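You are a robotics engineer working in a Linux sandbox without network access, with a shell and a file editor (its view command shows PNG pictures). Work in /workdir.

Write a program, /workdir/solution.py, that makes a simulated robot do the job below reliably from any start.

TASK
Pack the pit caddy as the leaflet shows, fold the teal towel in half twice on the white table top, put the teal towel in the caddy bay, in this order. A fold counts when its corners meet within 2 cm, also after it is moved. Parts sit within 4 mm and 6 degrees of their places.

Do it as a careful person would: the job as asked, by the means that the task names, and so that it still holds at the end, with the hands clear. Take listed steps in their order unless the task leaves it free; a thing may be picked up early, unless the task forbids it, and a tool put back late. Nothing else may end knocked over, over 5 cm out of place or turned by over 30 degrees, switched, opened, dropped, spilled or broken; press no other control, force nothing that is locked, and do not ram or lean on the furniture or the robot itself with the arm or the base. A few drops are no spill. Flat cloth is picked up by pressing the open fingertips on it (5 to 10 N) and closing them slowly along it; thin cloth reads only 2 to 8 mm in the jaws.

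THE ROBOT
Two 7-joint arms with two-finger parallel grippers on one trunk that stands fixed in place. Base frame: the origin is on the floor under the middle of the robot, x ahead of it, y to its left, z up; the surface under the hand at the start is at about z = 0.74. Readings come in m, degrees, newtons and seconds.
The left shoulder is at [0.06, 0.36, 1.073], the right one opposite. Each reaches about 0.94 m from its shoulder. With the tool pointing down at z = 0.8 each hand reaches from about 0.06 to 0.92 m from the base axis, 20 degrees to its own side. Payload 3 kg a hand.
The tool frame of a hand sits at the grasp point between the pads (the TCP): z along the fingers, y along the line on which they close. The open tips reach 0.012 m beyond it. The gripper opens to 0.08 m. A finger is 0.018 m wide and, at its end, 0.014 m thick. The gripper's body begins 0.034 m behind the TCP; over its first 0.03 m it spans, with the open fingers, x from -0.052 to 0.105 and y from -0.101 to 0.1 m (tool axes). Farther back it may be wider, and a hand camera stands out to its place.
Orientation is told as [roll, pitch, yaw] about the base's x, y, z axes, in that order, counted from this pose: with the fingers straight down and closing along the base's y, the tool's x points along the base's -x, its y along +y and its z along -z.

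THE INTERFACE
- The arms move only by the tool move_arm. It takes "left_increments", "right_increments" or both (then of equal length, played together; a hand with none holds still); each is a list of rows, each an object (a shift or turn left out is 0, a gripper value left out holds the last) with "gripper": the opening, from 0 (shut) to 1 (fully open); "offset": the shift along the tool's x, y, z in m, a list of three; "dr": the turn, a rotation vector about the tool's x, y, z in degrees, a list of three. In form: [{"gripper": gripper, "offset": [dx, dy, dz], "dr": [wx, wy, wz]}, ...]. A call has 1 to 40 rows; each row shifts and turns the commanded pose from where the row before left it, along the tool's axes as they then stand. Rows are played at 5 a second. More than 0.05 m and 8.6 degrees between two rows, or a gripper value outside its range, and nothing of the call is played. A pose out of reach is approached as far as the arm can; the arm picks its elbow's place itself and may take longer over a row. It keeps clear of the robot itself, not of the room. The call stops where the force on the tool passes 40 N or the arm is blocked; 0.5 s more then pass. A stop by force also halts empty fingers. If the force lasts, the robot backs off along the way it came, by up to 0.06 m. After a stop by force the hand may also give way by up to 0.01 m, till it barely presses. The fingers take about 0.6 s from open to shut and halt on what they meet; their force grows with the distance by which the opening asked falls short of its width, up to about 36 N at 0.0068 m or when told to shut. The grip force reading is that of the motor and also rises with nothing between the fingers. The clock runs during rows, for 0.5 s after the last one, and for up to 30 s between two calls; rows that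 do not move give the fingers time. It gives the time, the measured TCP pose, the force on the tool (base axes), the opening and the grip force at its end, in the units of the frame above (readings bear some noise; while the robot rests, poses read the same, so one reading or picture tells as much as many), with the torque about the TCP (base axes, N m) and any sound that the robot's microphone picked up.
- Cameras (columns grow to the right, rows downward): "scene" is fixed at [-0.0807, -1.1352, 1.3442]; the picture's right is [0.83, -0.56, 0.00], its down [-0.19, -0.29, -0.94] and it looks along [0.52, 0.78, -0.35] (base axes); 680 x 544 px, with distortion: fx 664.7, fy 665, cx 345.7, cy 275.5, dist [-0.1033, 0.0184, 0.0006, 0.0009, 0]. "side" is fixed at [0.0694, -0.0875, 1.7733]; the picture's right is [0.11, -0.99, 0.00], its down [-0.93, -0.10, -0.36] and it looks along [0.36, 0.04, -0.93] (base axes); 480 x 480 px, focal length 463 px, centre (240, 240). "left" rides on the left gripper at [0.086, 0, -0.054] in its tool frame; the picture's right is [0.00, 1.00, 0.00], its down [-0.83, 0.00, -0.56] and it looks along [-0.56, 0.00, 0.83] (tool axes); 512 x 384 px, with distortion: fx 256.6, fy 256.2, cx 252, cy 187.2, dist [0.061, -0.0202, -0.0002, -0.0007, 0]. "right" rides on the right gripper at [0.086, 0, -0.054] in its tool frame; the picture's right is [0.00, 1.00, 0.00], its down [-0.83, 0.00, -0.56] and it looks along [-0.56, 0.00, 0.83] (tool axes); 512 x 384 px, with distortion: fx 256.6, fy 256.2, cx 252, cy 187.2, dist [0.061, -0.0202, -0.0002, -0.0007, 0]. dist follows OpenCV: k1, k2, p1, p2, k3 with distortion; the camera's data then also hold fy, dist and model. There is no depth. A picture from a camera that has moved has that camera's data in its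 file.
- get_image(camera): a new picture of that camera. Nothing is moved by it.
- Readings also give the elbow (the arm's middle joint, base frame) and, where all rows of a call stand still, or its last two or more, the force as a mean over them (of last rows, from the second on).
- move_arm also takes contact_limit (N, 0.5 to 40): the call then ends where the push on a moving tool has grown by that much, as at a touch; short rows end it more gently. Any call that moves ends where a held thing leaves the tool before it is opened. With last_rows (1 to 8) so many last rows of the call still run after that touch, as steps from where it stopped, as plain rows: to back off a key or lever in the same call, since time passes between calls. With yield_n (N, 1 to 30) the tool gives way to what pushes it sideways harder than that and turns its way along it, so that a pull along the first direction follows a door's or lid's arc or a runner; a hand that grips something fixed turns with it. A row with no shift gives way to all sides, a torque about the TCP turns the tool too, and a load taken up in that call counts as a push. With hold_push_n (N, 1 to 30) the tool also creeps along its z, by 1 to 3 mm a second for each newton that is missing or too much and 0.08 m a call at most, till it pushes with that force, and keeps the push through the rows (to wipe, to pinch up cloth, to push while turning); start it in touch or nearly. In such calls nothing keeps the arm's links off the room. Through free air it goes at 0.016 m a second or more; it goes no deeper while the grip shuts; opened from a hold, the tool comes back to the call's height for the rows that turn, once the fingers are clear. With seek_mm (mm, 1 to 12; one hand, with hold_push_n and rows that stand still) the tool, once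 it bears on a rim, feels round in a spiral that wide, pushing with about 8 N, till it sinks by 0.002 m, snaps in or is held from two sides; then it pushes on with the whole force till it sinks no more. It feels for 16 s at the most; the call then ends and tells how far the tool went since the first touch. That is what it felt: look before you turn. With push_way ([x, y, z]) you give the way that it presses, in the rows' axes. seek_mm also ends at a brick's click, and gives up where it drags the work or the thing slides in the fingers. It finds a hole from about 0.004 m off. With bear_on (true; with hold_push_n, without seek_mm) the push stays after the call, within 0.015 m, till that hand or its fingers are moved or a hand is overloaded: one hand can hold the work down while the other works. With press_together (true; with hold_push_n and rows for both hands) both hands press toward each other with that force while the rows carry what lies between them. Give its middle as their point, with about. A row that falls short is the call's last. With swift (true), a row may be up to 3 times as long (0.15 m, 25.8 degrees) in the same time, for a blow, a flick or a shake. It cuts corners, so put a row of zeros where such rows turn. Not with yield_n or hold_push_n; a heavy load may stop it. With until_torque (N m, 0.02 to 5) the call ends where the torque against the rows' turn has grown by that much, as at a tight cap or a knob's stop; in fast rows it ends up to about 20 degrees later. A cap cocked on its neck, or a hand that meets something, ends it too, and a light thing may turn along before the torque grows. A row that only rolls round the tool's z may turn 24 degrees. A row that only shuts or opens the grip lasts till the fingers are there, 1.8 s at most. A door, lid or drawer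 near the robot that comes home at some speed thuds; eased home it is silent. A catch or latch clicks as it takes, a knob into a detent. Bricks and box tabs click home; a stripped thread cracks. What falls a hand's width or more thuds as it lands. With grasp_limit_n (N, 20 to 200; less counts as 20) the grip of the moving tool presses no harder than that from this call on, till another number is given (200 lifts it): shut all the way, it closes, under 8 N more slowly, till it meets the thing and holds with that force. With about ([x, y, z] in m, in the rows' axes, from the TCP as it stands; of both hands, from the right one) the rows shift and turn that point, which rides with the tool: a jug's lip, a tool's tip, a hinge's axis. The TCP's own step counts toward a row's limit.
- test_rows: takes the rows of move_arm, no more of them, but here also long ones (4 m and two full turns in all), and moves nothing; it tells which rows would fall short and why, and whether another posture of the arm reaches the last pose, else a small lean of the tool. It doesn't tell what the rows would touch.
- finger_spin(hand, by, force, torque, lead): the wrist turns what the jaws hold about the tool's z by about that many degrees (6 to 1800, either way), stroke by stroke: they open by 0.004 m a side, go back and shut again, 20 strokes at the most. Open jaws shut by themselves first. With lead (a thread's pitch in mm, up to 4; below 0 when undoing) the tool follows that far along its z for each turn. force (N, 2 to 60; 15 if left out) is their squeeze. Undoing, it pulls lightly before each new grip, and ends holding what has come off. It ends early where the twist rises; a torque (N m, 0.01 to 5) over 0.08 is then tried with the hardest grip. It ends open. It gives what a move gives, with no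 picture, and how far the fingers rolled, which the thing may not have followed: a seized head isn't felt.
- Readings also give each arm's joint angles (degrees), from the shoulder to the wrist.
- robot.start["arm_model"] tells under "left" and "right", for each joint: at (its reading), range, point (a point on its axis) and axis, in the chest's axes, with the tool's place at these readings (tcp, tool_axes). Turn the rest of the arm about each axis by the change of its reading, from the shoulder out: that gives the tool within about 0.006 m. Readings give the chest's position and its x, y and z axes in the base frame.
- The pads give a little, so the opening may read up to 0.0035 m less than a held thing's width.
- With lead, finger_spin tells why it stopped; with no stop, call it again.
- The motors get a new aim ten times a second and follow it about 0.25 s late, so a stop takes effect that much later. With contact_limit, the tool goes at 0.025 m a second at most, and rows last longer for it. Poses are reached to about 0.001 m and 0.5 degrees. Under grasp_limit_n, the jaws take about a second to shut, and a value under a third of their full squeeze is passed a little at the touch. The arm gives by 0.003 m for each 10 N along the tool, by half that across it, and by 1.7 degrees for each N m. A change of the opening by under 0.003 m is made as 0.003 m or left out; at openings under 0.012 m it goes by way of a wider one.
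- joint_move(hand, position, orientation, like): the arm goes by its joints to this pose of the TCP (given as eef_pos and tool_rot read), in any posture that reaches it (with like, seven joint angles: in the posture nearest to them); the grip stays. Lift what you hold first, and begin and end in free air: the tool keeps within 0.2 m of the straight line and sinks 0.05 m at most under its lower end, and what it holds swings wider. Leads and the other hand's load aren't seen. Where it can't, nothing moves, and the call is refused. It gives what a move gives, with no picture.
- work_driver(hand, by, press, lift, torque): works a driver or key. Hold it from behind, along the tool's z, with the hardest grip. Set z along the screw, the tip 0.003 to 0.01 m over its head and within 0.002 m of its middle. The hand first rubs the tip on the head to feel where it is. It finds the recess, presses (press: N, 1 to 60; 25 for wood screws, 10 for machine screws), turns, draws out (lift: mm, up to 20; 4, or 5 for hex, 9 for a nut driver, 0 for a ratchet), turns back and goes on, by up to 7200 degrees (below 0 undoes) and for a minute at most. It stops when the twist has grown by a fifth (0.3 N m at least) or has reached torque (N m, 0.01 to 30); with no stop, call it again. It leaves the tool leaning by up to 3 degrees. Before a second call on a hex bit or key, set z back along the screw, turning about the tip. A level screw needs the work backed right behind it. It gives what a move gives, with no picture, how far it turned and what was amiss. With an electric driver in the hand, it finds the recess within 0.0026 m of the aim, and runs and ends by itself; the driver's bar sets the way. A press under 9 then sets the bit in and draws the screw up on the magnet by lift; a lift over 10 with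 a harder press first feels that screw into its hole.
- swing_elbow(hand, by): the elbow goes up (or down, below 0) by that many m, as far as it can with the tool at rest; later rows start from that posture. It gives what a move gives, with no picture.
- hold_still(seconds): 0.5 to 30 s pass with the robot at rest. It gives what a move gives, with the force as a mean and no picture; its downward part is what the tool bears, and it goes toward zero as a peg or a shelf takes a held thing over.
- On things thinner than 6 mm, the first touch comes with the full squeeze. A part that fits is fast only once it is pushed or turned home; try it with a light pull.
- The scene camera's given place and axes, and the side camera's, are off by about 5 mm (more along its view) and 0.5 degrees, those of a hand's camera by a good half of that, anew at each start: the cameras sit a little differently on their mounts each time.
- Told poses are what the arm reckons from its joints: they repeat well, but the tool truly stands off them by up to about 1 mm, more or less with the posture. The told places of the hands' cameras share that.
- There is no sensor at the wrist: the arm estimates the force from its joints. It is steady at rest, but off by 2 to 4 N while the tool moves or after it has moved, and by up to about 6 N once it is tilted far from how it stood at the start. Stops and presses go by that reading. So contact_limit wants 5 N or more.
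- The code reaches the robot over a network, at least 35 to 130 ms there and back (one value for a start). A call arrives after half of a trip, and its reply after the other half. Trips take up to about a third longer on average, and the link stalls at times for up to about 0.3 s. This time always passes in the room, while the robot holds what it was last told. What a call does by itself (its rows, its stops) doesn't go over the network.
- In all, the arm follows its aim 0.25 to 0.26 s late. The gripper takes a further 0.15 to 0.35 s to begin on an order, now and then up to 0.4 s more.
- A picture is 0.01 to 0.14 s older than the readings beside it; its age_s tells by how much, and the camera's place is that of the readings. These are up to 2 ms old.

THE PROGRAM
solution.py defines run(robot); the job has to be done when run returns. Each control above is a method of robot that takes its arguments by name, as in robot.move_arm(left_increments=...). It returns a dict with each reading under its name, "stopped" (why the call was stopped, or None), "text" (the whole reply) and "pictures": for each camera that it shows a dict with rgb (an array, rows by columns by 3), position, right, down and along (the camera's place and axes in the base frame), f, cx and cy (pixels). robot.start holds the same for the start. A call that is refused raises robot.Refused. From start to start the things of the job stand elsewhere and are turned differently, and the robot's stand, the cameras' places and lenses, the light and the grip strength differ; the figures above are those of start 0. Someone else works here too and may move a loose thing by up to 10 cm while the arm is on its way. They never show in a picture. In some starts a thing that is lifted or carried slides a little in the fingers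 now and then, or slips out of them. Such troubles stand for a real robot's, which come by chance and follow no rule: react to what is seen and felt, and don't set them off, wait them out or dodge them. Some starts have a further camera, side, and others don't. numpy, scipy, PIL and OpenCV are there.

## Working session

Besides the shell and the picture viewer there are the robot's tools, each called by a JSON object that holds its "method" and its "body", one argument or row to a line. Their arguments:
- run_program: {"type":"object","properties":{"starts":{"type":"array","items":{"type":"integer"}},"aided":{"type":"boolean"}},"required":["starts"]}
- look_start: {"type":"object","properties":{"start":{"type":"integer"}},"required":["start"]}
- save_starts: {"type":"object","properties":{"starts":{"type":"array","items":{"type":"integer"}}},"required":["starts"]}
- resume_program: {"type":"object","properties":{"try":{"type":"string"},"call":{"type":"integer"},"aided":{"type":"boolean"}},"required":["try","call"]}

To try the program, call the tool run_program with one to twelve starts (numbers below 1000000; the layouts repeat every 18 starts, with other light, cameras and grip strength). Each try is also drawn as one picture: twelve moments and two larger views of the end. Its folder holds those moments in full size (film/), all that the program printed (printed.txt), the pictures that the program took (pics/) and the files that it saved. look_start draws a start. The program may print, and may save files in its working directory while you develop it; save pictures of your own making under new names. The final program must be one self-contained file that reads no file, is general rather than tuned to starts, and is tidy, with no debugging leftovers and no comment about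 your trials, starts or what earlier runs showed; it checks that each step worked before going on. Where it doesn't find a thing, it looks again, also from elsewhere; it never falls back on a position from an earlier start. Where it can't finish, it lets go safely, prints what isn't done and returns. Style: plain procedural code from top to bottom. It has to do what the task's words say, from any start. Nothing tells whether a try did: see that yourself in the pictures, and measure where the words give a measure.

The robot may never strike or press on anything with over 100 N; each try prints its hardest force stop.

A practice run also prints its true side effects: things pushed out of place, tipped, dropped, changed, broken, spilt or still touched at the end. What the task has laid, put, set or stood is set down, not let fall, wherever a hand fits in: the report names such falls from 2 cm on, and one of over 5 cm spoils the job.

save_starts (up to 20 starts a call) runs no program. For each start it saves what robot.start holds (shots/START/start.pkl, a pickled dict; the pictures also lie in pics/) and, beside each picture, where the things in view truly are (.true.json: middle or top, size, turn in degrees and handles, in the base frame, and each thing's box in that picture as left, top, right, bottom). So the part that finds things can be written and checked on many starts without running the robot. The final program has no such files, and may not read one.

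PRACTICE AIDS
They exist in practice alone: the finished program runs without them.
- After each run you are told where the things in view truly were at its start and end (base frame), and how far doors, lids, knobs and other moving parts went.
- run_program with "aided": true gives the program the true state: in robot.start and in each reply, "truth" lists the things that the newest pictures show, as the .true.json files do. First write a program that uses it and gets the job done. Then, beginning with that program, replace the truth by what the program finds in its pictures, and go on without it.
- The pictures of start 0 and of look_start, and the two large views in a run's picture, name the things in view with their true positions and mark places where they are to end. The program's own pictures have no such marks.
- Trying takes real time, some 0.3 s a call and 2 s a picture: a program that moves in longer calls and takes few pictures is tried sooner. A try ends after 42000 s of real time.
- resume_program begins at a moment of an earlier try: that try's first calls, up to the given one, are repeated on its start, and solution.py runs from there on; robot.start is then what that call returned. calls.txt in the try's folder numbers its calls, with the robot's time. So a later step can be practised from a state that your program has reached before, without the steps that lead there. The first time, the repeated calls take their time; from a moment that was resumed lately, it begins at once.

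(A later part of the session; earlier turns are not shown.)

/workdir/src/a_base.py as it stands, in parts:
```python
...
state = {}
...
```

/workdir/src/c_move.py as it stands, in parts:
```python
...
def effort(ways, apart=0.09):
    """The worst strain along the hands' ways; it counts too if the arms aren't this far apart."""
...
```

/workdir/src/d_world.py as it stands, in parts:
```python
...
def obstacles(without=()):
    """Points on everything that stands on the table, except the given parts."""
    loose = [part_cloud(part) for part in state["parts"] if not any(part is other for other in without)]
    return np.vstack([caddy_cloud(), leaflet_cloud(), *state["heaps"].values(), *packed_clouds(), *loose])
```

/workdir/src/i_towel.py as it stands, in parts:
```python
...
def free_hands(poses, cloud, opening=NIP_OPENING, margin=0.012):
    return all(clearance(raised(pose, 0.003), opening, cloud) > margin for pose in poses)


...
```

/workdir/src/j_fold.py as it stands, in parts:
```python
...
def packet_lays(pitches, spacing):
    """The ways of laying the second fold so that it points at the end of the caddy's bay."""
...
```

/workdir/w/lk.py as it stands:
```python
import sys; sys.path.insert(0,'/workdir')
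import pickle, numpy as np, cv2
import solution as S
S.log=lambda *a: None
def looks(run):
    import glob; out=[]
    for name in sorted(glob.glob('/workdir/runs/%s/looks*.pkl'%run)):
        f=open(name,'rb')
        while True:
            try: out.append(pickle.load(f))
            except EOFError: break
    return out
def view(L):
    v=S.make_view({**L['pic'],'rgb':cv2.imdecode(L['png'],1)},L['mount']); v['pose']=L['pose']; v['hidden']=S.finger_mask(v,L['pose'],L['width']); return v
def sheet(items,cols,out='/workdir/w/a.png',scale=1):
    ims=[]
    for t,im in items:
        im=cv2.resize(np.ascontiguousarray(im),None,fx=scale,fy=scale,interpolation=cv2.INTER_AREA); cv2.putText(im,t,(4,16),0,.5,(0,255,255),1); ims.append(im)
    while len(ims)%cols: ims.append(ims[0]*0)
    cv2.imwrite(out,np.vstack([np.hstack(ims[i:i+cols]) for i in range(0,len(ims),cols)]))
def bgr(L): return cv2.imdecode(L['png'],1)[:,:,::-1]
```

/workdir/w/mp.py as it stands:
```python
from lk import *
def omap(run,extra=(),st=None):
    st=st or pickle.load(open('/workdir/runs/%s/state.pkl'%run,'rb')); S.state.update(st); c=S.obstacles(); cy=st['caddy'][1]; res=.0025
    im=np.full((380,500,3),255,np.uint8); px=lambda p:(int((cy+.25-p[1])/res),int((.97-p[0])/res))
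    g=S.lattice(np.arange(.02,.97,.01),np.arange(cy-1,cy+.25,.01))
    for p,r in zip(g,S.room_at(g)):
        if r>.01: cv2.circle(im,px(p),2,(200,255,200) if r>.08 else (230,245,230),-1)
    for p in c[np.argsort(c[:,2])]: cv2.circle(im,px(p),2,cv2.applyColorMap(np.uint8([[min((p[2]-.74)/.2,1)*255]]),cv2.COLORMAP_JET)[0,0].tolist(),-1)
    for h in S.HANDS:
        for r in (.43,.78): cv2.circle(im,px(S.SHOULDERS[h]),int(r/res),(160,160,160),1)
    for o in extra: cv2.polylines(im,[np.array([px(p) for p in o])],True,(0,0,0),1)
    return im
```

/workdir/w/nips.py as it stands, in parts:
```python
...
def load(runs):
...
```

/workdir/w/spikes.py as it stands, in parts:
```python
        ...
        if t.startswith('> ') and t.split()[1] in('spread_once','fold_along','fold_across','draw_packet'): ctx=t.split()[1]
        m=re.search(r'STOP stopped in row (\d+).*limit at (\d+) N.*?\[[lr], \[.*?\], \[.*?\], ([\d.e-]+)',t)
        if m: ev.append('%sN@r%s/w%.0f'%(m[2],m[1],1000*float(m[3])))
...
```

```bash
cd /workdir/runs; for s in 38 40 42 43 46 48; do echo == $s; grep -B2 -A1 "BLOCK" 096_start$s/log.txt | grep -v "^--" | sed -E 's/; the commanded pose is now the measured one \[\]//; s/ +/ /g; s/stopped in row//; s/\[-?[0-9. -]{9,16}\], 0\.[0-9]+\]//g' | cut -c1-190; done
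```

```text
== 38
 545 847.2 SWING stand_back left [0.1141, 0.1541, 1.321] [0.155, 0.229, 1.356] [-83. -35. 106. 103. 27. 80. -40.] [-106. -18. 137. 104. 8. 75. -26.]
 546 848.8 SWING stand_back right [0.2631, -0.359, 1.329] [0.2631, -0.359, 1.329] [ -1. 24. 3. 89. 12. 76. -128.] [ -1. 24. 3. 89. 12. 76. -128.]
 548 853.0 BLOCK [0.0507, 0.4798, 1.377] [0.071, -0.373, 1.399] [-127. 28. 128. 132. -19. 87. 11.] [-10. -12. -7. 128. -8. 81. -19.]
 548 853.0 STOP  9 (left hand): the arm was blocked [l, [0.4441 0.403 1.0788],  [r, [ 0.4506 -0.5113 1.0795], 
 708 1118.5 nip {left:[ 0.3536 0.0291 0.7569 -7. 12. 0.6425]} [ 0.0112 -0.9999] -> True {left:0.0056,right:0.0799} 
 712 1128.9 draw_packet -> True 
 713 1128.9 BLOCK [0.0459, 0.477, 1.377] [0.0832, -0.338, 1.398] [ 52. -28. -48. 165. -29. 52. 29.] [-44. -13. 23. 128. -2. 82. -22.]
 713 1128.9 STOP  4 (left hand): the arm was blocked (forearm on something outside) [l, [0.3454 0.3178 0.9023],  [r, [ 0.4402 -0.5192 1.0806], 
 732 1151.7 SWING stand_back left [0.16, 0.303, 1.379] [0.16, 0.303, 1.379] [ 31. 6. -2. 114. 12. 83. 25.] [ 32. 6. -2. 114. 12. 83. 25.]
 733 1152.6 SWING stand_back right [0.0837, -0.3391, 1.398] [0.0837, -0.3391, 1.398] [-44. -13. 22. 128. -3. 82. -22.] [-44. -13. 22. 128. -3. 82. -22.]
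 735 1156.1 BLOCK [-0.0669, 0.4881, 1.345] [0.1529, -0.3172, 1.383] [ 36. -47. -19. 154. -14. 71. -55.] [-11. 5. 46. 110. -3. 66. -47.]
 735 1156.1 STOP  6 (left hand): the arm was blocked (forearm on something outside) [l, [0.3641 0.2789 1.0943],  [r, [ 0.5348 -0.0358 1.1 ], 
1181 2039.0 SWING stand_back right [0.126, -0.4069, 1.39] [0.126, -0.4069, 1.39] [ -9. -0. -26. 116. -12. 82. -31.] [ -9. -0. -26. 116. -12. 82. -31.]
1182 2039.9 TEXT left hand out of reach, approached as far as the arm can: row 1 (row 1: the arm would meet the other arm; short by 0.034 m and 0.0 degrees)
1185 2046.5 BLOCK [0.0918, 0.4879, 1.372] [0.1261, -0.407, 1.389] [-105. 31. 130. 148. -21. 62. 42.] [ -9. -0. -26. 116. -12. 82. -31.]
1185 2046.5 STOP  10 (left hand): the arm was blocked (forearm on something outside) [l, [0.4067 0.196 1.008 ], 
1186 2049.9 SWING mind_elbow left [0.0918, 0.4879, 1.372] [0.0679, 0.444, 1.389] [-105. 31. 130. 148. -21. 62. 42.] [-120. 24. 144. 148. -11. 60. 34.]
1189 2055.5 BLOCK [0.0439, 0.4868, 1.373] [0.0679, -0.3842, 1.399] [-123. 32. 138. 151. -20. 63. 32.] [ -2. -12. -16. 128. -10. 83. -15.]
1189 2055.5 STOP  6 (left hand): the arm was blocked [l, [0.4062 0.2636 1.0072], 
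== 40
 527 765.0 move None [] [l, [ 0.5133 -0.1597 0.7579], [0.2 1. 5.6], 0.004, [ 0.11 0.09 -0.17], [ 0. -15. -114.6]]
 528 773.9 nip {left:[ 0.5118 -0.159 0.7539 0. -15. -114.5241]} -> True {left:0.0038,right:0.0446} 
 530 776.0 BLOCK [0.307, 0.1969, 1.211] [0.2533, -0.3681, 1.336] [ 28. 51. 21. 96. -3. 30. -71.] [-15. 23. 30. 153. 22. -7. -57.]
 530 776.0 STOP  1 (left hand): the arm was blocked (forearm on the other arm) [r, [ 0.4809 -0.2468 0.7835], 
 531 776.7 BLOCK [0.307, 0.1972, 1.212] [0.257, -0.3691, 1.333] [ 28. 51. 21. 96. -3. 30. -71.] [-14. 24. 29. 153. 22. -7. -57.]
 531 776.7 STOP  4 (right hand): the arm was blocked (forearm on the other arm) [r, [ 0.4812 -0.2471 0.7798], [ 0.6 0. -0.9], 0.0397, [-0.11 0.09 -0.11], [ 0.1 -15.2 46.7]]
 534 780.9 nip {right:[ 0.4808 -0.2464 0.7539 0. -15. 46.667 ]} -> False {left:0.0038,right:0} 
 538 784.5 BLOCK [0.3069, 0.197, 1.211] [0.259, -0.3689, 1.332] [ 28. 51. 21. 96. -3. 30. -71.] [-14. 24. 29. 153. 19. -8. -55.]
 538 784.5 STOP  1 (left hand): the arm was blocked (arm near the other arm) [r, [ 0.4811 -0.2464 0.7775], 
 856 1381.1 nip {left:[ 0.4034 -0.0197 0.7569 -7. 12. 0.8089]} [ 0.0141 -0.9999] -> True {left:0.0038,right:0.0795} 
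 860 1391.2 draw_packet -> True 
 861 1391.2 BLOCK [0.0809, 0.4248, 1.392] [0.0861, -0.3329, 1.397] [ 55. -18. -42. 155. -12. 51. 24.] [-48. -14. 27. 128. -2. 83. -23.]
 861 1391.2 STOP  5 (left hand): the arm was blocked (forearm on something outside) [l, [0.3986 0.2659 0.93 ],  [r, [ 0.4402 -0.5193 1.0814], 
 863 1394.5 BLOCK [0.071, 0.4352, 1.391] [0.0861, -0.3329, 1.397] [ 54. -21. -40. 154. -13. 54. 25.] [-48. -14. 27. 128. -2. 82. -23.]
 863 1394.5 STOP  3 (left hand): the arm was blocked (forearm on something outside) [l, [0.3985 0.2665 0.9462], 
 879 1409.6 SWING stand_back left [0.2089, 0.269, 1.349] [0.2089, 0.269, 1.349] [33. 18. -3. 98. 13. 87. 27.] [33. 18. -3. 97. 13. 87. 27.]
 880 1410.4 SWING stand_back right [0.0862, -0.3331, 1.397] [0.0862, -0.3331, 1.397] [-48. -14. 27. 128. -2. 82. -23.] [-48. -14. 27. 128. -2. 82. -23.]
 882 1413.8 BLOCK [-0.031, 0.4288, 1.379] [0.1051, -0.3141, 1.393] [ 31. -35. -8. 149. -8. 69. -39.] [-21. -6. 46. 119. 2. 67. -43.]
 882 1413.8 STOP  4 (left hand): the arm was blocked (forearm on something outside) [l, [0.3857 0.2356 1.083 ],  [r, [ 0.5315 -0.1371 1.0937], 
== 42
 957 1588.5 nip {right:[ 0.5977 0.1666 0.7536 0. 12. 177.3696]} -> True {left:0.0025,right:0.0017} 
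 958 1588.5 TEXT left hand out of reach, approached as far as the arm can: row 6 (row 6: the arm would meet the robot's body; short by 0.011 m and 0.0 degrees)
 959 1590.4 BLOCK [0.1319, 0.3281, 1.39] [0.2691, -0.162, 1.228] [-35. -1. 56. 165. -63. 4. 80.] [ 42. 47. 4. 82. -17. 44. -121.]
 959 1590.4 STOP  1 (left hand): the arm was blocked (arm near the robot's body) [l, [0.3714 0.1782 0.8476],  [r, [0.598 0.1661 0.8575], 
== 43
1304 2396.5 move None [] [l, [0.3866 0.0716 0.7581], [-1.3 2.4 4.6], 0.0044, [-0.11 -0.24 -0.26], [ 0.1 -14.8 -67.7]]
1305 2408.8 nip {left:[ 0.3868 0.0709 0.7539 0. -15. -67.7089]} -> True {left:0.0044,right:0.0449} 
1306 2408.8 BLOCK [0.2562, 0.2611, 1.315] [0.2111, -0.3051, 1.357] [ 15. 29. 34. 147. 59. -11. -84.] [ 2. 16. 36. 153. 27. 4. -76.]
1306 2408.8 STOP  4 (left hand): the arm was blocked (arm near the other arm) [r, [ 0.4 -0.0851 0.8137], 
1306 2411.0 nip {right:[ 0.3991 -0.0851 0.7539 0. -15. 85.8684]} -> False {left:0.0044,right:0.0449} 
1310 2415.7 BLOCK [0.256, 0.262, 1.315] [0.2589, -0.2939, 1.324] [ 14. 29. 34. 147. 59. -11. -84.] [ 7. 27. 31. 151. 22. -4. -74.]
1310 2415.7 STOP  1 (right hand): the arm was blocked [r, [ 0.3985 -0.0861 0.7653], 
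1311 2417.3 BLOCK [0.2568, 0.2629, 1.315] [0.2611, -0.2939, 1.321] [ 14. 29. 34. 147. 59. -11. -84.] [ 7. 27. 30. 151. 22. -4. -75.]
1311 2417.3 STOP  4 (right hand): the arm was blocked (arm near the other arm) [r, [ 0.3989 -0.0861 0.7625], [ 1.4 -0.2 0.4], 0.0401, [ 0.1 0.26 -0.01], [ 0.1 -14.9 85.8]]
== 46
 704 1142.5 plan_lift -> [{left:{tip:[0.6483 0.1267],inward:[-0.4602 -0.8878],square:True,flat:False,index:385,score:0.299},right:{tip:[0.466 0.0606],inward:[ 0.9267 -0.3759],square:True,fla
 708 1149.0 move None [] [l, [0.6336 0.0987 0.7581], 
 709 1150.9 BLOCK [0.342, 0.3291, 1.235] [0.2451, -0.2681, 1.326] [ -0. 46. 23. 105. -4. 34. -98.] [ 15. 26. 30. 122. -50. 32. 80.]
 709 1150.9 STOP  2 (left hand): the arm was blocked (forearm on the other arm) [l, [0.6365 0.0989 0.7579], [ 0.8 -0.4 -0.2], 0.0448, [-0.1 -0.15 -0.15], [ -0.1 -14.8 -117.1]]
== 48
 696 1014.2 nip {left:[ 0.3508 0.0381 0.7569 -7. 12. 14.2495]} [ 0.2461 -0.9692] -> True {left:0.0053,right:0.08} 
 700 1024.4 draw_packet -> True 
 701 1024.4 BLOCK [-0.01, 0.4831, 1.367] [0.0618, -0.3991, 1.397] [ 41. -36. -35. 162. -20. 63. 24.] [ 10. -14. -28. 128. -12. 83. -13.]
 701 1024.4 STOP  6 (left hand): the arm was blocked [l, [0.3523 0.3175 0.9718],  [r, [ 0.4404 -0.5198 1.0798], 
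 719 1045.4 SWING stand_back left [0.077, 0.3512, 1.399] [0.077, 0.3512, 1.399] [ 39. -11. -2. 134. 14. 78. 31.] [ 39. -11. -2. 134. 14. 78. 31.]
 720 1046.3 SWING stand_back right [0.0639, -0.3981, 1.397] [0.0639, -0.3981, 1.397] [ 10. -14. -28. 128. -12. 84. -13.] [ 10. -14. -28. 128. -12. 84. -13.]
 722 1049.8 BLOCK [-0.052, 0.49, 1.351] [0.1201, -0.328, 1.392] [ 42. -46. -17. 154. -14. 73. -36.] [ 34. -3. -5. 118. -2. 66. -41.]
 722 1049.8 STOP  4 (left hand): the arm was blocked (forearm on something outside) [l, [0.3496 0.2493 1.0866],  [r, [ 0.5289 -0.1046 1.0941], 
```

```bash
cd /workdir/w; cat > d10.py <<'EOF'
from mp import *; import time
for s in (41,38,49,46,45,42,39):
    run='096_start%d'%s; st=pickle.load(open('/workdir/runs/%s/state.pkl'%run,'rb')); txt='%d %s'%(s,st['caddy'][:2].round(2))
    for ps in ((-10,-16),(-16,-20),(-25,-25)):
        S.state.update(st); S.state['aim']={'left':np.r_[.5,0,.97,0,-10,-90],'right':np.r_[.5,-.115,.97,0,-10,90]}; lays=sorted(S.packet_lays([[p] for p in ps],.115),key=lambda l:l[0]); txt+=' ||'; cloud=S.obstacles()
        for lead in (1,-1):
            l=next((l for l in lays if l[1][3]==lead and all(S.free_hands(w[:0:-1],cloud) for w in l[2].values())),None)
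            if l: txt+=' %d h%d c%.2f st%.2f aa%.2f n%d;'%(lead,l[1][2],l[0],S.effort(l[2],-1),S.effort(l[2],.44)-5,sum(q[1][3]==lead for q in lays))
    print(txt)
EOF
python3 d10.py; cd ../runs; grep -h -A3 " RIDGE " 096*/log.txt | grep -E "reach_lay|short" | sed -E 's/ +/ /g; s/\{.*\}//' | cut -c1-170;  grep -h -E "short:|TEXT" 096*/log.txt | grep -o -E "the arm would meet [a-z' ]+|joint[a-z 0-9]+|too far[a-z ]+|\([a-z ]+;" | sort | uniq -c
```

```text
41 [0.46 0.18] || || 1 h89 c1.13 st0.83 aa0.85 n28; || 1 h79 c1.03 st0.62 aa0.32 n35;
38 [0.41 0.23] || 1 h80 c1.45 st0.43 aa1.09 n7; -1 h-69 c1.46 st1.03 aa-0.09 n8; || 1 h90 c1.04 st0.62 aa0.82 n97; -1 h-69 c1.54 st1.09 aa-0.46 n4; || 1 h80 c0.84 st0.43 aa0.22 n104;
49 [0.46 0.28] || 1 h80 c1.33 st0.28 aa0.97 n17; -1 h-79 c1.26 st0.88 aa0.17 n19; || 1 h90 c1.02 st0.49 aa0.81 n122; -1 h-79 c1.40 st1.00 aa-0.23 n8; || 1 h80 c0.71 st0.28 aa0.14 n129; -1 h-59 c1.86 st1.08 aa-0.88 n1;
46 [0.46 0.33] || 1 h80 c1.17 st0.11 aa0.81 n37; -1 h-79 c1.04 st0.61 aa0.27 n61; || 1 h80 c0.90 st0.11 aa0.52 n149; -1 h-69 c1.20 st0.75 aa-0.28 n43; || 1 h90 c0.57 st0.33 aa0.22 n157; -1 h-69 c1.44 st1.03 aa-0.80 n16;
45 [0.41 0.33] || 1 h80 c1.12 st0.21 aa0.76 n47; -1 h-59 c0.89 st0.41 aa-0.07 n73; || 1 h80 c0.85 st0.28 aa0.47 n162; -1 h-59 c1.07 st0.64 aa-0.46 n59; || 1 h90 c0.55 st0.31 aa0.14 n163; -1 h-59 c1.34 st0.84 aa-0.88 n23;
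42 [0.41 0.43] || 1 h90 c0.95 st0.67 aa0.75 n93; -1 h-69 c0.63 st0.31 aa0.20 n182; || 1 h90 c0.85 st0.55 aa0.55 n158; -1 h-59 c0.69 st0.32 aa-0.30 n165; || 1 h90 c0.79 st0.31 aa0.16 n158; -1 h-59 c1.00 st0.57 aa-0.83 n130;
39 [0.46 0.48] || 1 h90 c0.91 st0.66 aa0.72 n93; -1 h-69 c0.60 st0.31 aa0.29 n215; || 1 h90 c0.86 st0.57 aa0.53 n135; -1 h-69 c0.61 st0.26 aa-0.10 n207; || 1 h90 c0.91 st0.47 aa0.13 n116; -1 h-89 c0.74 st0.31 aa-0.21 n187;
 661 1049.2 reach_lay ->  [-0.0045 1. ] [ 0.3 -0.34 0.95 0. -10.07 0.24] [ 0.42 -0.34 0.95 0. -18. 180.27] 
 507 737.0 reach_lay -> None [0.5 0.866] [ 0.57 -0.17 0.97 -0.16 -10.21 -119.64] [ 0.52 -0.27 0.97 0.09 -16.17 60.48] 
 816 1321.3 reach_lay ->  [-0.001 1. ] [ 0.34 -0.39 0.95 0.02 -10.09 0.04] [ 0.46 -0.39 0.95 -0.05 -18.16 180.04] 
 498 707.7 reach_lay -> None [0.5 0.866] [ 0.58 -0.17 0.97 0.01 -9.98 -120.46] [ 0.52 -0.27 0.97 0.04 -15.99 59.5 ] 
1020 1709.5 reach_lay ->  [-0.5077 0.8615] [ 0.6 -0.06 0.95 0. -9.98 -149.49] [ 0.5 -0.12 0.95 -0.05 -17.93 30.46] 
 690 1165.4 reach_lay ->  [-0.1773 0.9842] [ 0.54 -0.18 0.95 0. -10.02 -169.82] [ 0.42 -0.21 0.95 -0.02 -18.08 10.23] 
1092 1976.3 reach_lay ->  [-0.1791 0.9838] [ 0.54 -0.18 0.95 0. -9.94 -169.71] [ 0.43 -0.2 0.95 0.05 -18. 10.39] 
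1270 2344.1 reach_lay ->  [-0.1789 0.9839] [ 0.54 -0.18 0.95 0.02 -10.12 -169.62] [ 0.43 -0.2 0.95 0.05 -18.1 10.33] 
 814 1355.2 reach_lay ->  [-0.5042 0.8636] [ 0.59 -0.07 0.95 -0.02 -9.95 -149.74] [ 0.5 -0.12 0.95 -0.05 -18.14 30.26] 
 469 755.2 reach_lay ->  [-0.5054 0.8629] [ 0.57 -0.13 0.95 -0.05 -9.91 -149.68] [ 0.48 -0.19 0.95 0. -18.02 30.37] 
 832 1495.0 reach_lay ->  [-0.3455 0.9384] [ 0.53 -0.16 0.95 0.05 -18.25 -159.77] [ 0.41 -0.2 0.95 -0.05 -9.94 20.21] 
 538 839.1 reach_lay ->  [-0.1773 0.9842] [ 0.52 -0.19 0.95 -0.05 -18.23 -169.72] [ 0.4 -0.21 0.95 0.05 -10.02 10.18] 
 635 931.8 reach_lay ->  [-0.3446 0.9387] [ 0.52 -0.26 0.95 0. -9.84 -159.78] [ 0.42 -0.3 0.95 -0.08 -17.84 20.22] 
1016 1737.1 reach_lay ->  [-0.182 0.9833] [ 0.52 -0.24 0.95 -0.05 -9.94 -169.54] [ 0.41 -0.26 0.95 -0.02 -17.93 10.49] 
      9 joint 1
     48 the arm would meet the other arm
      7 the arm would meet the robot's body
```

```bash
cd /workdir; wc -l src/*.py; cat src/j_fold.py
```

```text
    80 src/a_base.py
   201 src/b_cam.py
   179 src/c_move.py
   100 src/d_world.py
   280 src/e_find.py
   131 src/f_survey.py
   349 src/g_pack.py
   241 src/h_towel_see.py
   358 src/i_towel.py
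   252 src/j_fold.py
    13 src/y_run.py
  2184 total


# ---------------------------------------------------------------- folding the towel
# Each fold is made by lifting the towel along its fold line, so that the halves hang side by side,
# and sweeping it down on the table with the fold leading.

# The towel after each fold: its size along the fold and across it, and how ragged its outline may be.
STRIP = (TOWEL_LONG + 0.003, TOWEL_SHORT / 2, 0.0095)
PACKET = (TOWEL_SHORT / 2 + 0.002, TOWEL_LONG / 2 + 0.007, 0.0044)
LOOP_OPENING, LOOP_OUT, LOOP_PITCH, LOOP_TURN, LOOP_LIFT = 0.045, 0.004, -15, 5, 0.085
RIDGE_REACH, RIDGE_TIPS, RIDGE_PITCH, RIDGE_SLOPE = 0.108, 0.05, -33, 17
GATE = np.array([BAY[0], -CADDY_HALF[1] - 0.065])
SCOOP_OPENING, SCOOP_ROLL = 0.03, 7
MOST_ROUNDS = 60


def sweep_course(hang, end):
    return np.array([[0, hang + 0.025], [0.8 * hang, 0.72 * hang], [1.45 * hang, end + 0.01], [1.45 * hang + 0.02, end]])


def ridge_ways(first, loop, outward):
    """The poses for the second fold: one hand pinches the loop and lifts it, the other takes the ridge that rises."""
    second, out = OTHER[first], np.concatenate([outward, np.zeros(outward.shape[:-1] + (4,))], -1)
    pinch = fingertips_down(loop + LOOP_OUT * outward, wrist_yaw(first, loop, heading(-outward))[0], LOOP_PITCH)
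    take = raised(fingertips_down(loop - RIDGE_REACH * outward,
                                  wrist_yaw(second, loop, heading(outward))[0], RIDGE_PITCH), RIDGE_TIPS)
    lifted = pinch + [0, 0, LOOP_LIFT, 0, LOOP_TURN, 0]
    return {first: np.stack([pinch, lifted, lifted], -2),
            second: np.stack([raised(take, 0.06) - 0.07 * out, raised(take, 0.04) - 0.04 * out, take], -2)}


def ridge_effort(first, loop, outward):
    crossed = np.maximum(-SIDE[first] * outward[..., 1] - 0.35, 0)
    return np.maximum(effort(ridge_ways(first, loop, outward)), 0.6 + 0.39 * cramped(first, loop)) + 10 * crossed


def strip_lays(leads, pitches, spacing):
    """The ways of laying the first fold, rated also by how well the second one can follow."""
    course = sweep_course(TOWEL_SHORT / 2 - 0.02, 0.012)
    frames, costs = free_frames(np.arange(-60, 61, 10), leads, course[-1, 0], TOWEL_LONG + 0.02)
    if len(frames):
        loops = frames[:, :2] + 0.015 * travel(frames)
        later = np.min([ridge_effort(hand, loops, travel(frames)) for hand in HANDS], axis=0)
        around = frames[:, None, :2] + np.array([[-0.28], [-0.2], [0.12]]) * travel(frames)[:, None]
        crowded = cKDTree(obstacles()).query(np.insert(around, 2, state["table"] + 0.1, axis=2))[0].min(axis=1) < 0.05
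        costs += 2 * np.maximum(later, 0.6) + 2 * (later > 1) + crowded
    return rate_lays(frames, costs, HANDS, spacing, course, [[pitches[hand]] for hand in HANDS])


def fold_along(robot, first, second):
    """Folds the spread towel along its length, given the corners of a long side; False if the arms can't."""
    inward, cloud = left_of(unit(second - first)), obstacles()
    ends = dict(zip(HANDS, sorted((first, second), key=lambda end: -end[1])))
    middles = {hand: ends[hand] + (TOWEL_SHORT / 2 - 0.002) * inward for hand in HANDS}
    across = unit(ends["left"] - ends["right"])
    onward = np.sign(-left_of(across) @ inward)

    def pose_at(hand, edge):
        spot = edge - SIDE[hand] * across * 0.012
        return fingertips_down(spot, wrist_yaw(hand, spot, heading(across) - 90 - 90 * SIDE[hand])[0], pitches[hand])

    options = []
    for pitches in (dict(zip(HANDS, pair)) for pair in lattice(NIP_PITCHES, NIP_PITCHES)):
        options.append((pitches, {hand: pose_at(hand, middles[hand]) for hand in HANDS}))
    for pitches, poses in sorted(options, key=lambda option: max(effort(approach(option[1])), 0.75)):
        lays = strip_lays([-1, 1], pitches, TOWEL_LONG - 0.04)
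        if (lays and all(can_nip(*item) for item in poses.items())
                and free_hands(poses.values(), cloud) and can_approach(robot, poses)):
            break
    else:
        return False
    lead = min(lays, key=lambda lay: lay[0] + 0.4 * (lay[1][3] != onward))[1][3]
    if move(robot, approach(poses), opening=NIP_OPENING):
        return True
    for hand in HANDS:
        view, outward = look(robot, hand), SIDE[hand] * across
        edge, base = edge_near(view, middles[hand], outward), edge_near(view, ends[hand] - 0.03 * outward, -inward)
        if edge is None or base is None:
            return False
        poses[hand] = pose_at(hand, edge + 0.7 * inward * ((base - ends[hand]) @ inward))
    if nip(robot, poses) and lift(robot, HANDS, 0.185):
        spacing = pull_taut(robot, TOWEL_LONG)
        ways = all(map(has_cloth, HANDS)) and reach_lay(robot, strip_lays([lead], pitches, spacing))
        if ways and not move(robot, ways, step=0.014):
            leave_cloth(robot, HANDS)
            state.update(folds=1, towel=state["towel"] - 0.05 * state["way"])
            return True
    give_up(robot)
    return True


def packet_lays(pitches, spacing):
    """The ways of laying the second fold so that it points at the end of the caddy's bay."""
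    course = sweep_course(TOWEL_LONG / 2 - 0.022, 0.014)
    before, aside, askew, lead = lattice(span(0.07, 0.19, 0.02), span(-0.04, 0.1, 0.02), np.arange(-30, 31, 10), [-1, 1]).T
    way = direction(state["caddy"][2] + 90 + askew)
    ends = in_caddy(GATE)[:2] - way * before[:, None] - left_of(way) * aside[:, None]
    frames = np.c_[ends, heading(way * lead[:, None]), lead]
    rim = lattice(np.linspace(-course[-1, 0], 0, 4), [-0.08, 0.08])
    room = room_at(ends[:, None] + way[:, None] * rim[:, :1] + left_of(way)[:, None] * rim[:, 1:]).min(axis=1)
    swing = np.abs(frames[:, 2] + 90 - heading(state["aim"]["left"] - state["aim"]["right"]) % 360)
    costs = 0.006 * np.abs(askew) + 0.5 * np.abs(aside) / before + 0.001 * np.abs(wrap(swing)) + 3 * np.abs(before - 0.12)
    fit = (room > 0.01) & (np.abs(frames[:, 2]) < 115) & (np.abs(aside) < 0.6 * before)
    return rate_lays(frames[fit], costs[fit], HANDS, spacing, course, pitches, apart=0.04)


def take_ridge(robot, first, loop, outward):
    """Gets hold of the strip's fold line with both hands and brings it level; False if a hand misses."""
    second, ways = OTHER[first], ridge_ways(first, loop, outward)
    if not nip(robot, {first: ways[first][0]}) or go(robot, first, ways[first][1], step=0.01):
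        return False
    for lower in (0.0, 0.012):
        if go(robot, second, *raised(ways[second][1:], -lower), step=0.025, opening=0.08):
            return False
        note(robot.move_arm(**{second + "_increments": [{"gripper": part} for part in (0.7, 0.45, 0.2, 0.0)]}))
        if has_cloth(second, 4):
            pivot, pose = state["aim"][first], state["aim"][second]
            tilt = Rotation.from_rotvec(np.r_[left_of(outward), 0] * RIDGE_SLOPE, degrees=True).as_matrix()
            level = pose_from(pivot[:3] + tilt @ (pose[:3] - pivot[:3]), tilt @ tool_axes(pose))
            level[5] = pose[5]
            upright = np.r_[pivot[:4], min(pivot[4], -10), pivot[5]]
            return not move(robot, {first: [raised(upright, 0.135)], second: [raised(level, 0.135)]}, step=0.015)
        set_jaws(robot, second, 0.08)
    return False


def fold_across(robot, loop, outward):
    """Folds the strip in half, given the middle of its folded side; False if the arms can't."""
    cloud = obstacles()
    for first in sorted(HANDS, key=lambda hand: ridge_effort(hand, loop, outward)):
        ways = ridge_ways(first, loop, outward)
        lead_in = approach({hand: raised(way[0], 0 if hand == first else -0.1) for hand, way in ways.items()}, 0.17)
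        if (ridge_effort(first, loop, outward) < 1.15 and effort(lead_in) < 1.15
                and all(free_hands([*lead_in[hand], *ways[hand]], cloud, 0.08) for hand in HANDS)
                and in_reach(robot, {hand: [*lead_in[hand], *raised(ways[hand], 0.003)] for hand in HANDS})):
            break
    else:
        return False
    if move(robot, lead_in, opening=LOOP_OPENING):
        return True
    seen = edge_near(look(robot, first), loop, outward)
    if seen is None:
        return False
    if take_ridge(robot, first, seen, outward) and all(has_cloth(hand, 4) for hand in HANDS):
        aims = state["aim"]
        lays = packet_lays([[aims[hand][4]] for hand in HANDS], length((aims["left"] - aims["right"])[:2]))
        ways = reach_lay(robot, lays)
        if ways and not move(robot, ways, step=0.014):
            leave_cloth(robot, HANDS)
            state.update(folds=2, towel=state["towel"] - 0.08 * state["way"])
            return True
    give_up(robot)
    return True


def fold_towel(robot):
    """Spreads the towel till it lies flat and folds it twice, starting anew whenever a fold isn't neat."""
    while state["rounds"] < MOST_ROUNDS:
        state["rounds"] += 1
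        outline, corners = see_towel(robot)
        strip = loop_of(outline, state["way"], *STRIP) if state["folds"] == 1 else None
        edge = clean_edge(outline, state["way"])
        if not (strip and fold_across(robot, *strip) or edge and fold_along(robot, *edge)):
            hands, spacing, flaps = lift_towel(robot, outline, corners)
            if hands:
                lay_flat(robot, hands, spacing, flaps)
        if state["folds"] == 2:
            return
    raise Unfinished("the towel could not be folded neatly")


# ---------------------------------------------------------------- putting the towel away

def see_packet(robot):
    """Looks straight down at the folded towel and the caddy; returns the towel's outline, or None."""
    stand_back(robot)
    x, y = state["towel"]
    for ahead in (0.055, 0.11):
        place = np.r_[max(x + ahead, 0.42), (2 * y + state["caddy"][1]) / 3, state["table"] + SAFE_HEIGHT]
        view = look_from(robot, "left", np.r_[place, 0, 25, 0])
        outline = towel_outline([view], *work_area(), height=0.004)
        if outline is not None and follow_caddy(view):
            state["towel"] = centre_of(outline)
            break
    return outline


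def draw_packet(robot, loop, outward, course):
    """Scoops up the packet's fold and draws it along a course of places in the caddy's frame and heights.

    Most of the packet stays on what it lies on, which keeps the layers together.
    """
    roll = np.radians(SCOOP_ROLL)
    spots = np.array([in_caddy(spot)[:2] for spot in course[:, :2]])
    yaws = segment(wrap(heading(outward) - 90), state["caddy"][2], len(course) + 1)[1:]

    def way_for(loop, pitch):
        scoop = fingertips_down(loop + outward * (0.0095 - SCOOP_OPENING / 2), wrap(heading(outward) - 90), pitch)
        scoop += [0, 0, ground_at(loop) + roll * (SCOOP_OPENING / 2 + FINGERTIP[2]), -SCOOP_ROLL, 0, 0]
        return np.vstack([scoop, fingertips_down(spots, yaws, pitch) + course[:, 2:] * np.eye(6)[2]])

    cloud = obstacles()
    for pitch in sorted((-15, 12, 20), key=lambda pitch: max(effort({"left": way_for(loop, pitch)}), 0.5)):
        way = way_for(loop, pitch)
        if free_hands(way, cloud, SCOOP_OPENING, 0.002) and in_reach(robot, {"left": [raised(way[0], 0.12), *way]}):
            break
    else:
        return False
    if hop(robot, {"left": raised(way[0], 0.12)}, opening=SCOOP_OPENING):
        return False
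    loop = edge_near(look(robot, "left"), loop, outward)
    if loop is None:
        return False
    way = way_for(loop, pitch)
    done = nip(robot, {"left": way[0]}, -outward) and has_cloth("left", 4)
    if done:
        way[0] = raised(state["aim"]["left"], 0.01)
        done = not any(go(robot, "left", *stretch, step=0.012) for stretch in np.array_split(way, 2))
        state["way"] = direction(state["aim"]["left"][5] + 90)
    done = done and has_cloth("left")
    leave_cloth(robot, ["left"], 0.026)
    return done


def stow_towel(robot):
    """Draws the packet up to the bay's end, looks at it again and draws it in; False if it isn't neat."""
    lined_up = False
    for _ in range(7):
        outline = see_packet(robot)
        if outline is None:
            return False
        in_bay = (np.abs(caddy_spots(outline) - BAY) < BAY_HALF + 0.002).all(axis=1)
        packet = loop_of(outline, state["way"], *PACKET[:2], PACKET[2] + 0.003 * in_bay.any())
        if packet is None or in_bay.all():
            return packet is not None
        grip = caddy_spots(packet[0] - 0.02 * packet[1])
        if lined_up:
            over = np.array([[-0.165, 0.07], [-0.14, 0.085], [-0.10, 0.085], [-0.04, 0.055], [0.02, 0.035], [0.086, 0.018]])
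            course = np.c_[np.full(len(over), BAY[0]), over][over[:, 0] > min(grip[1] + 0.015, 0.08)]
        else:
            goal = np.r_[GATE[0], max(GATE[1] - 0.02, grip[1] + 0.05)]
            course = np.c_[grip + np.outer([0.25, 0.7, 1], goal - grip), [0.09, 0.05, 0.014]]
        if draw_packet(robot, *packet, course):
            state["towel"], lined_up = state["aim"]["left"][:2] - 0.08 * state["way"], True
    raise Unfinished("the folded towel could not be put into the bay")


def pack_towel(robot):
    chart_table(robot)
    fold_towel(robot)
    while not stow_towel(robot):
        fold_towel(robot)
```

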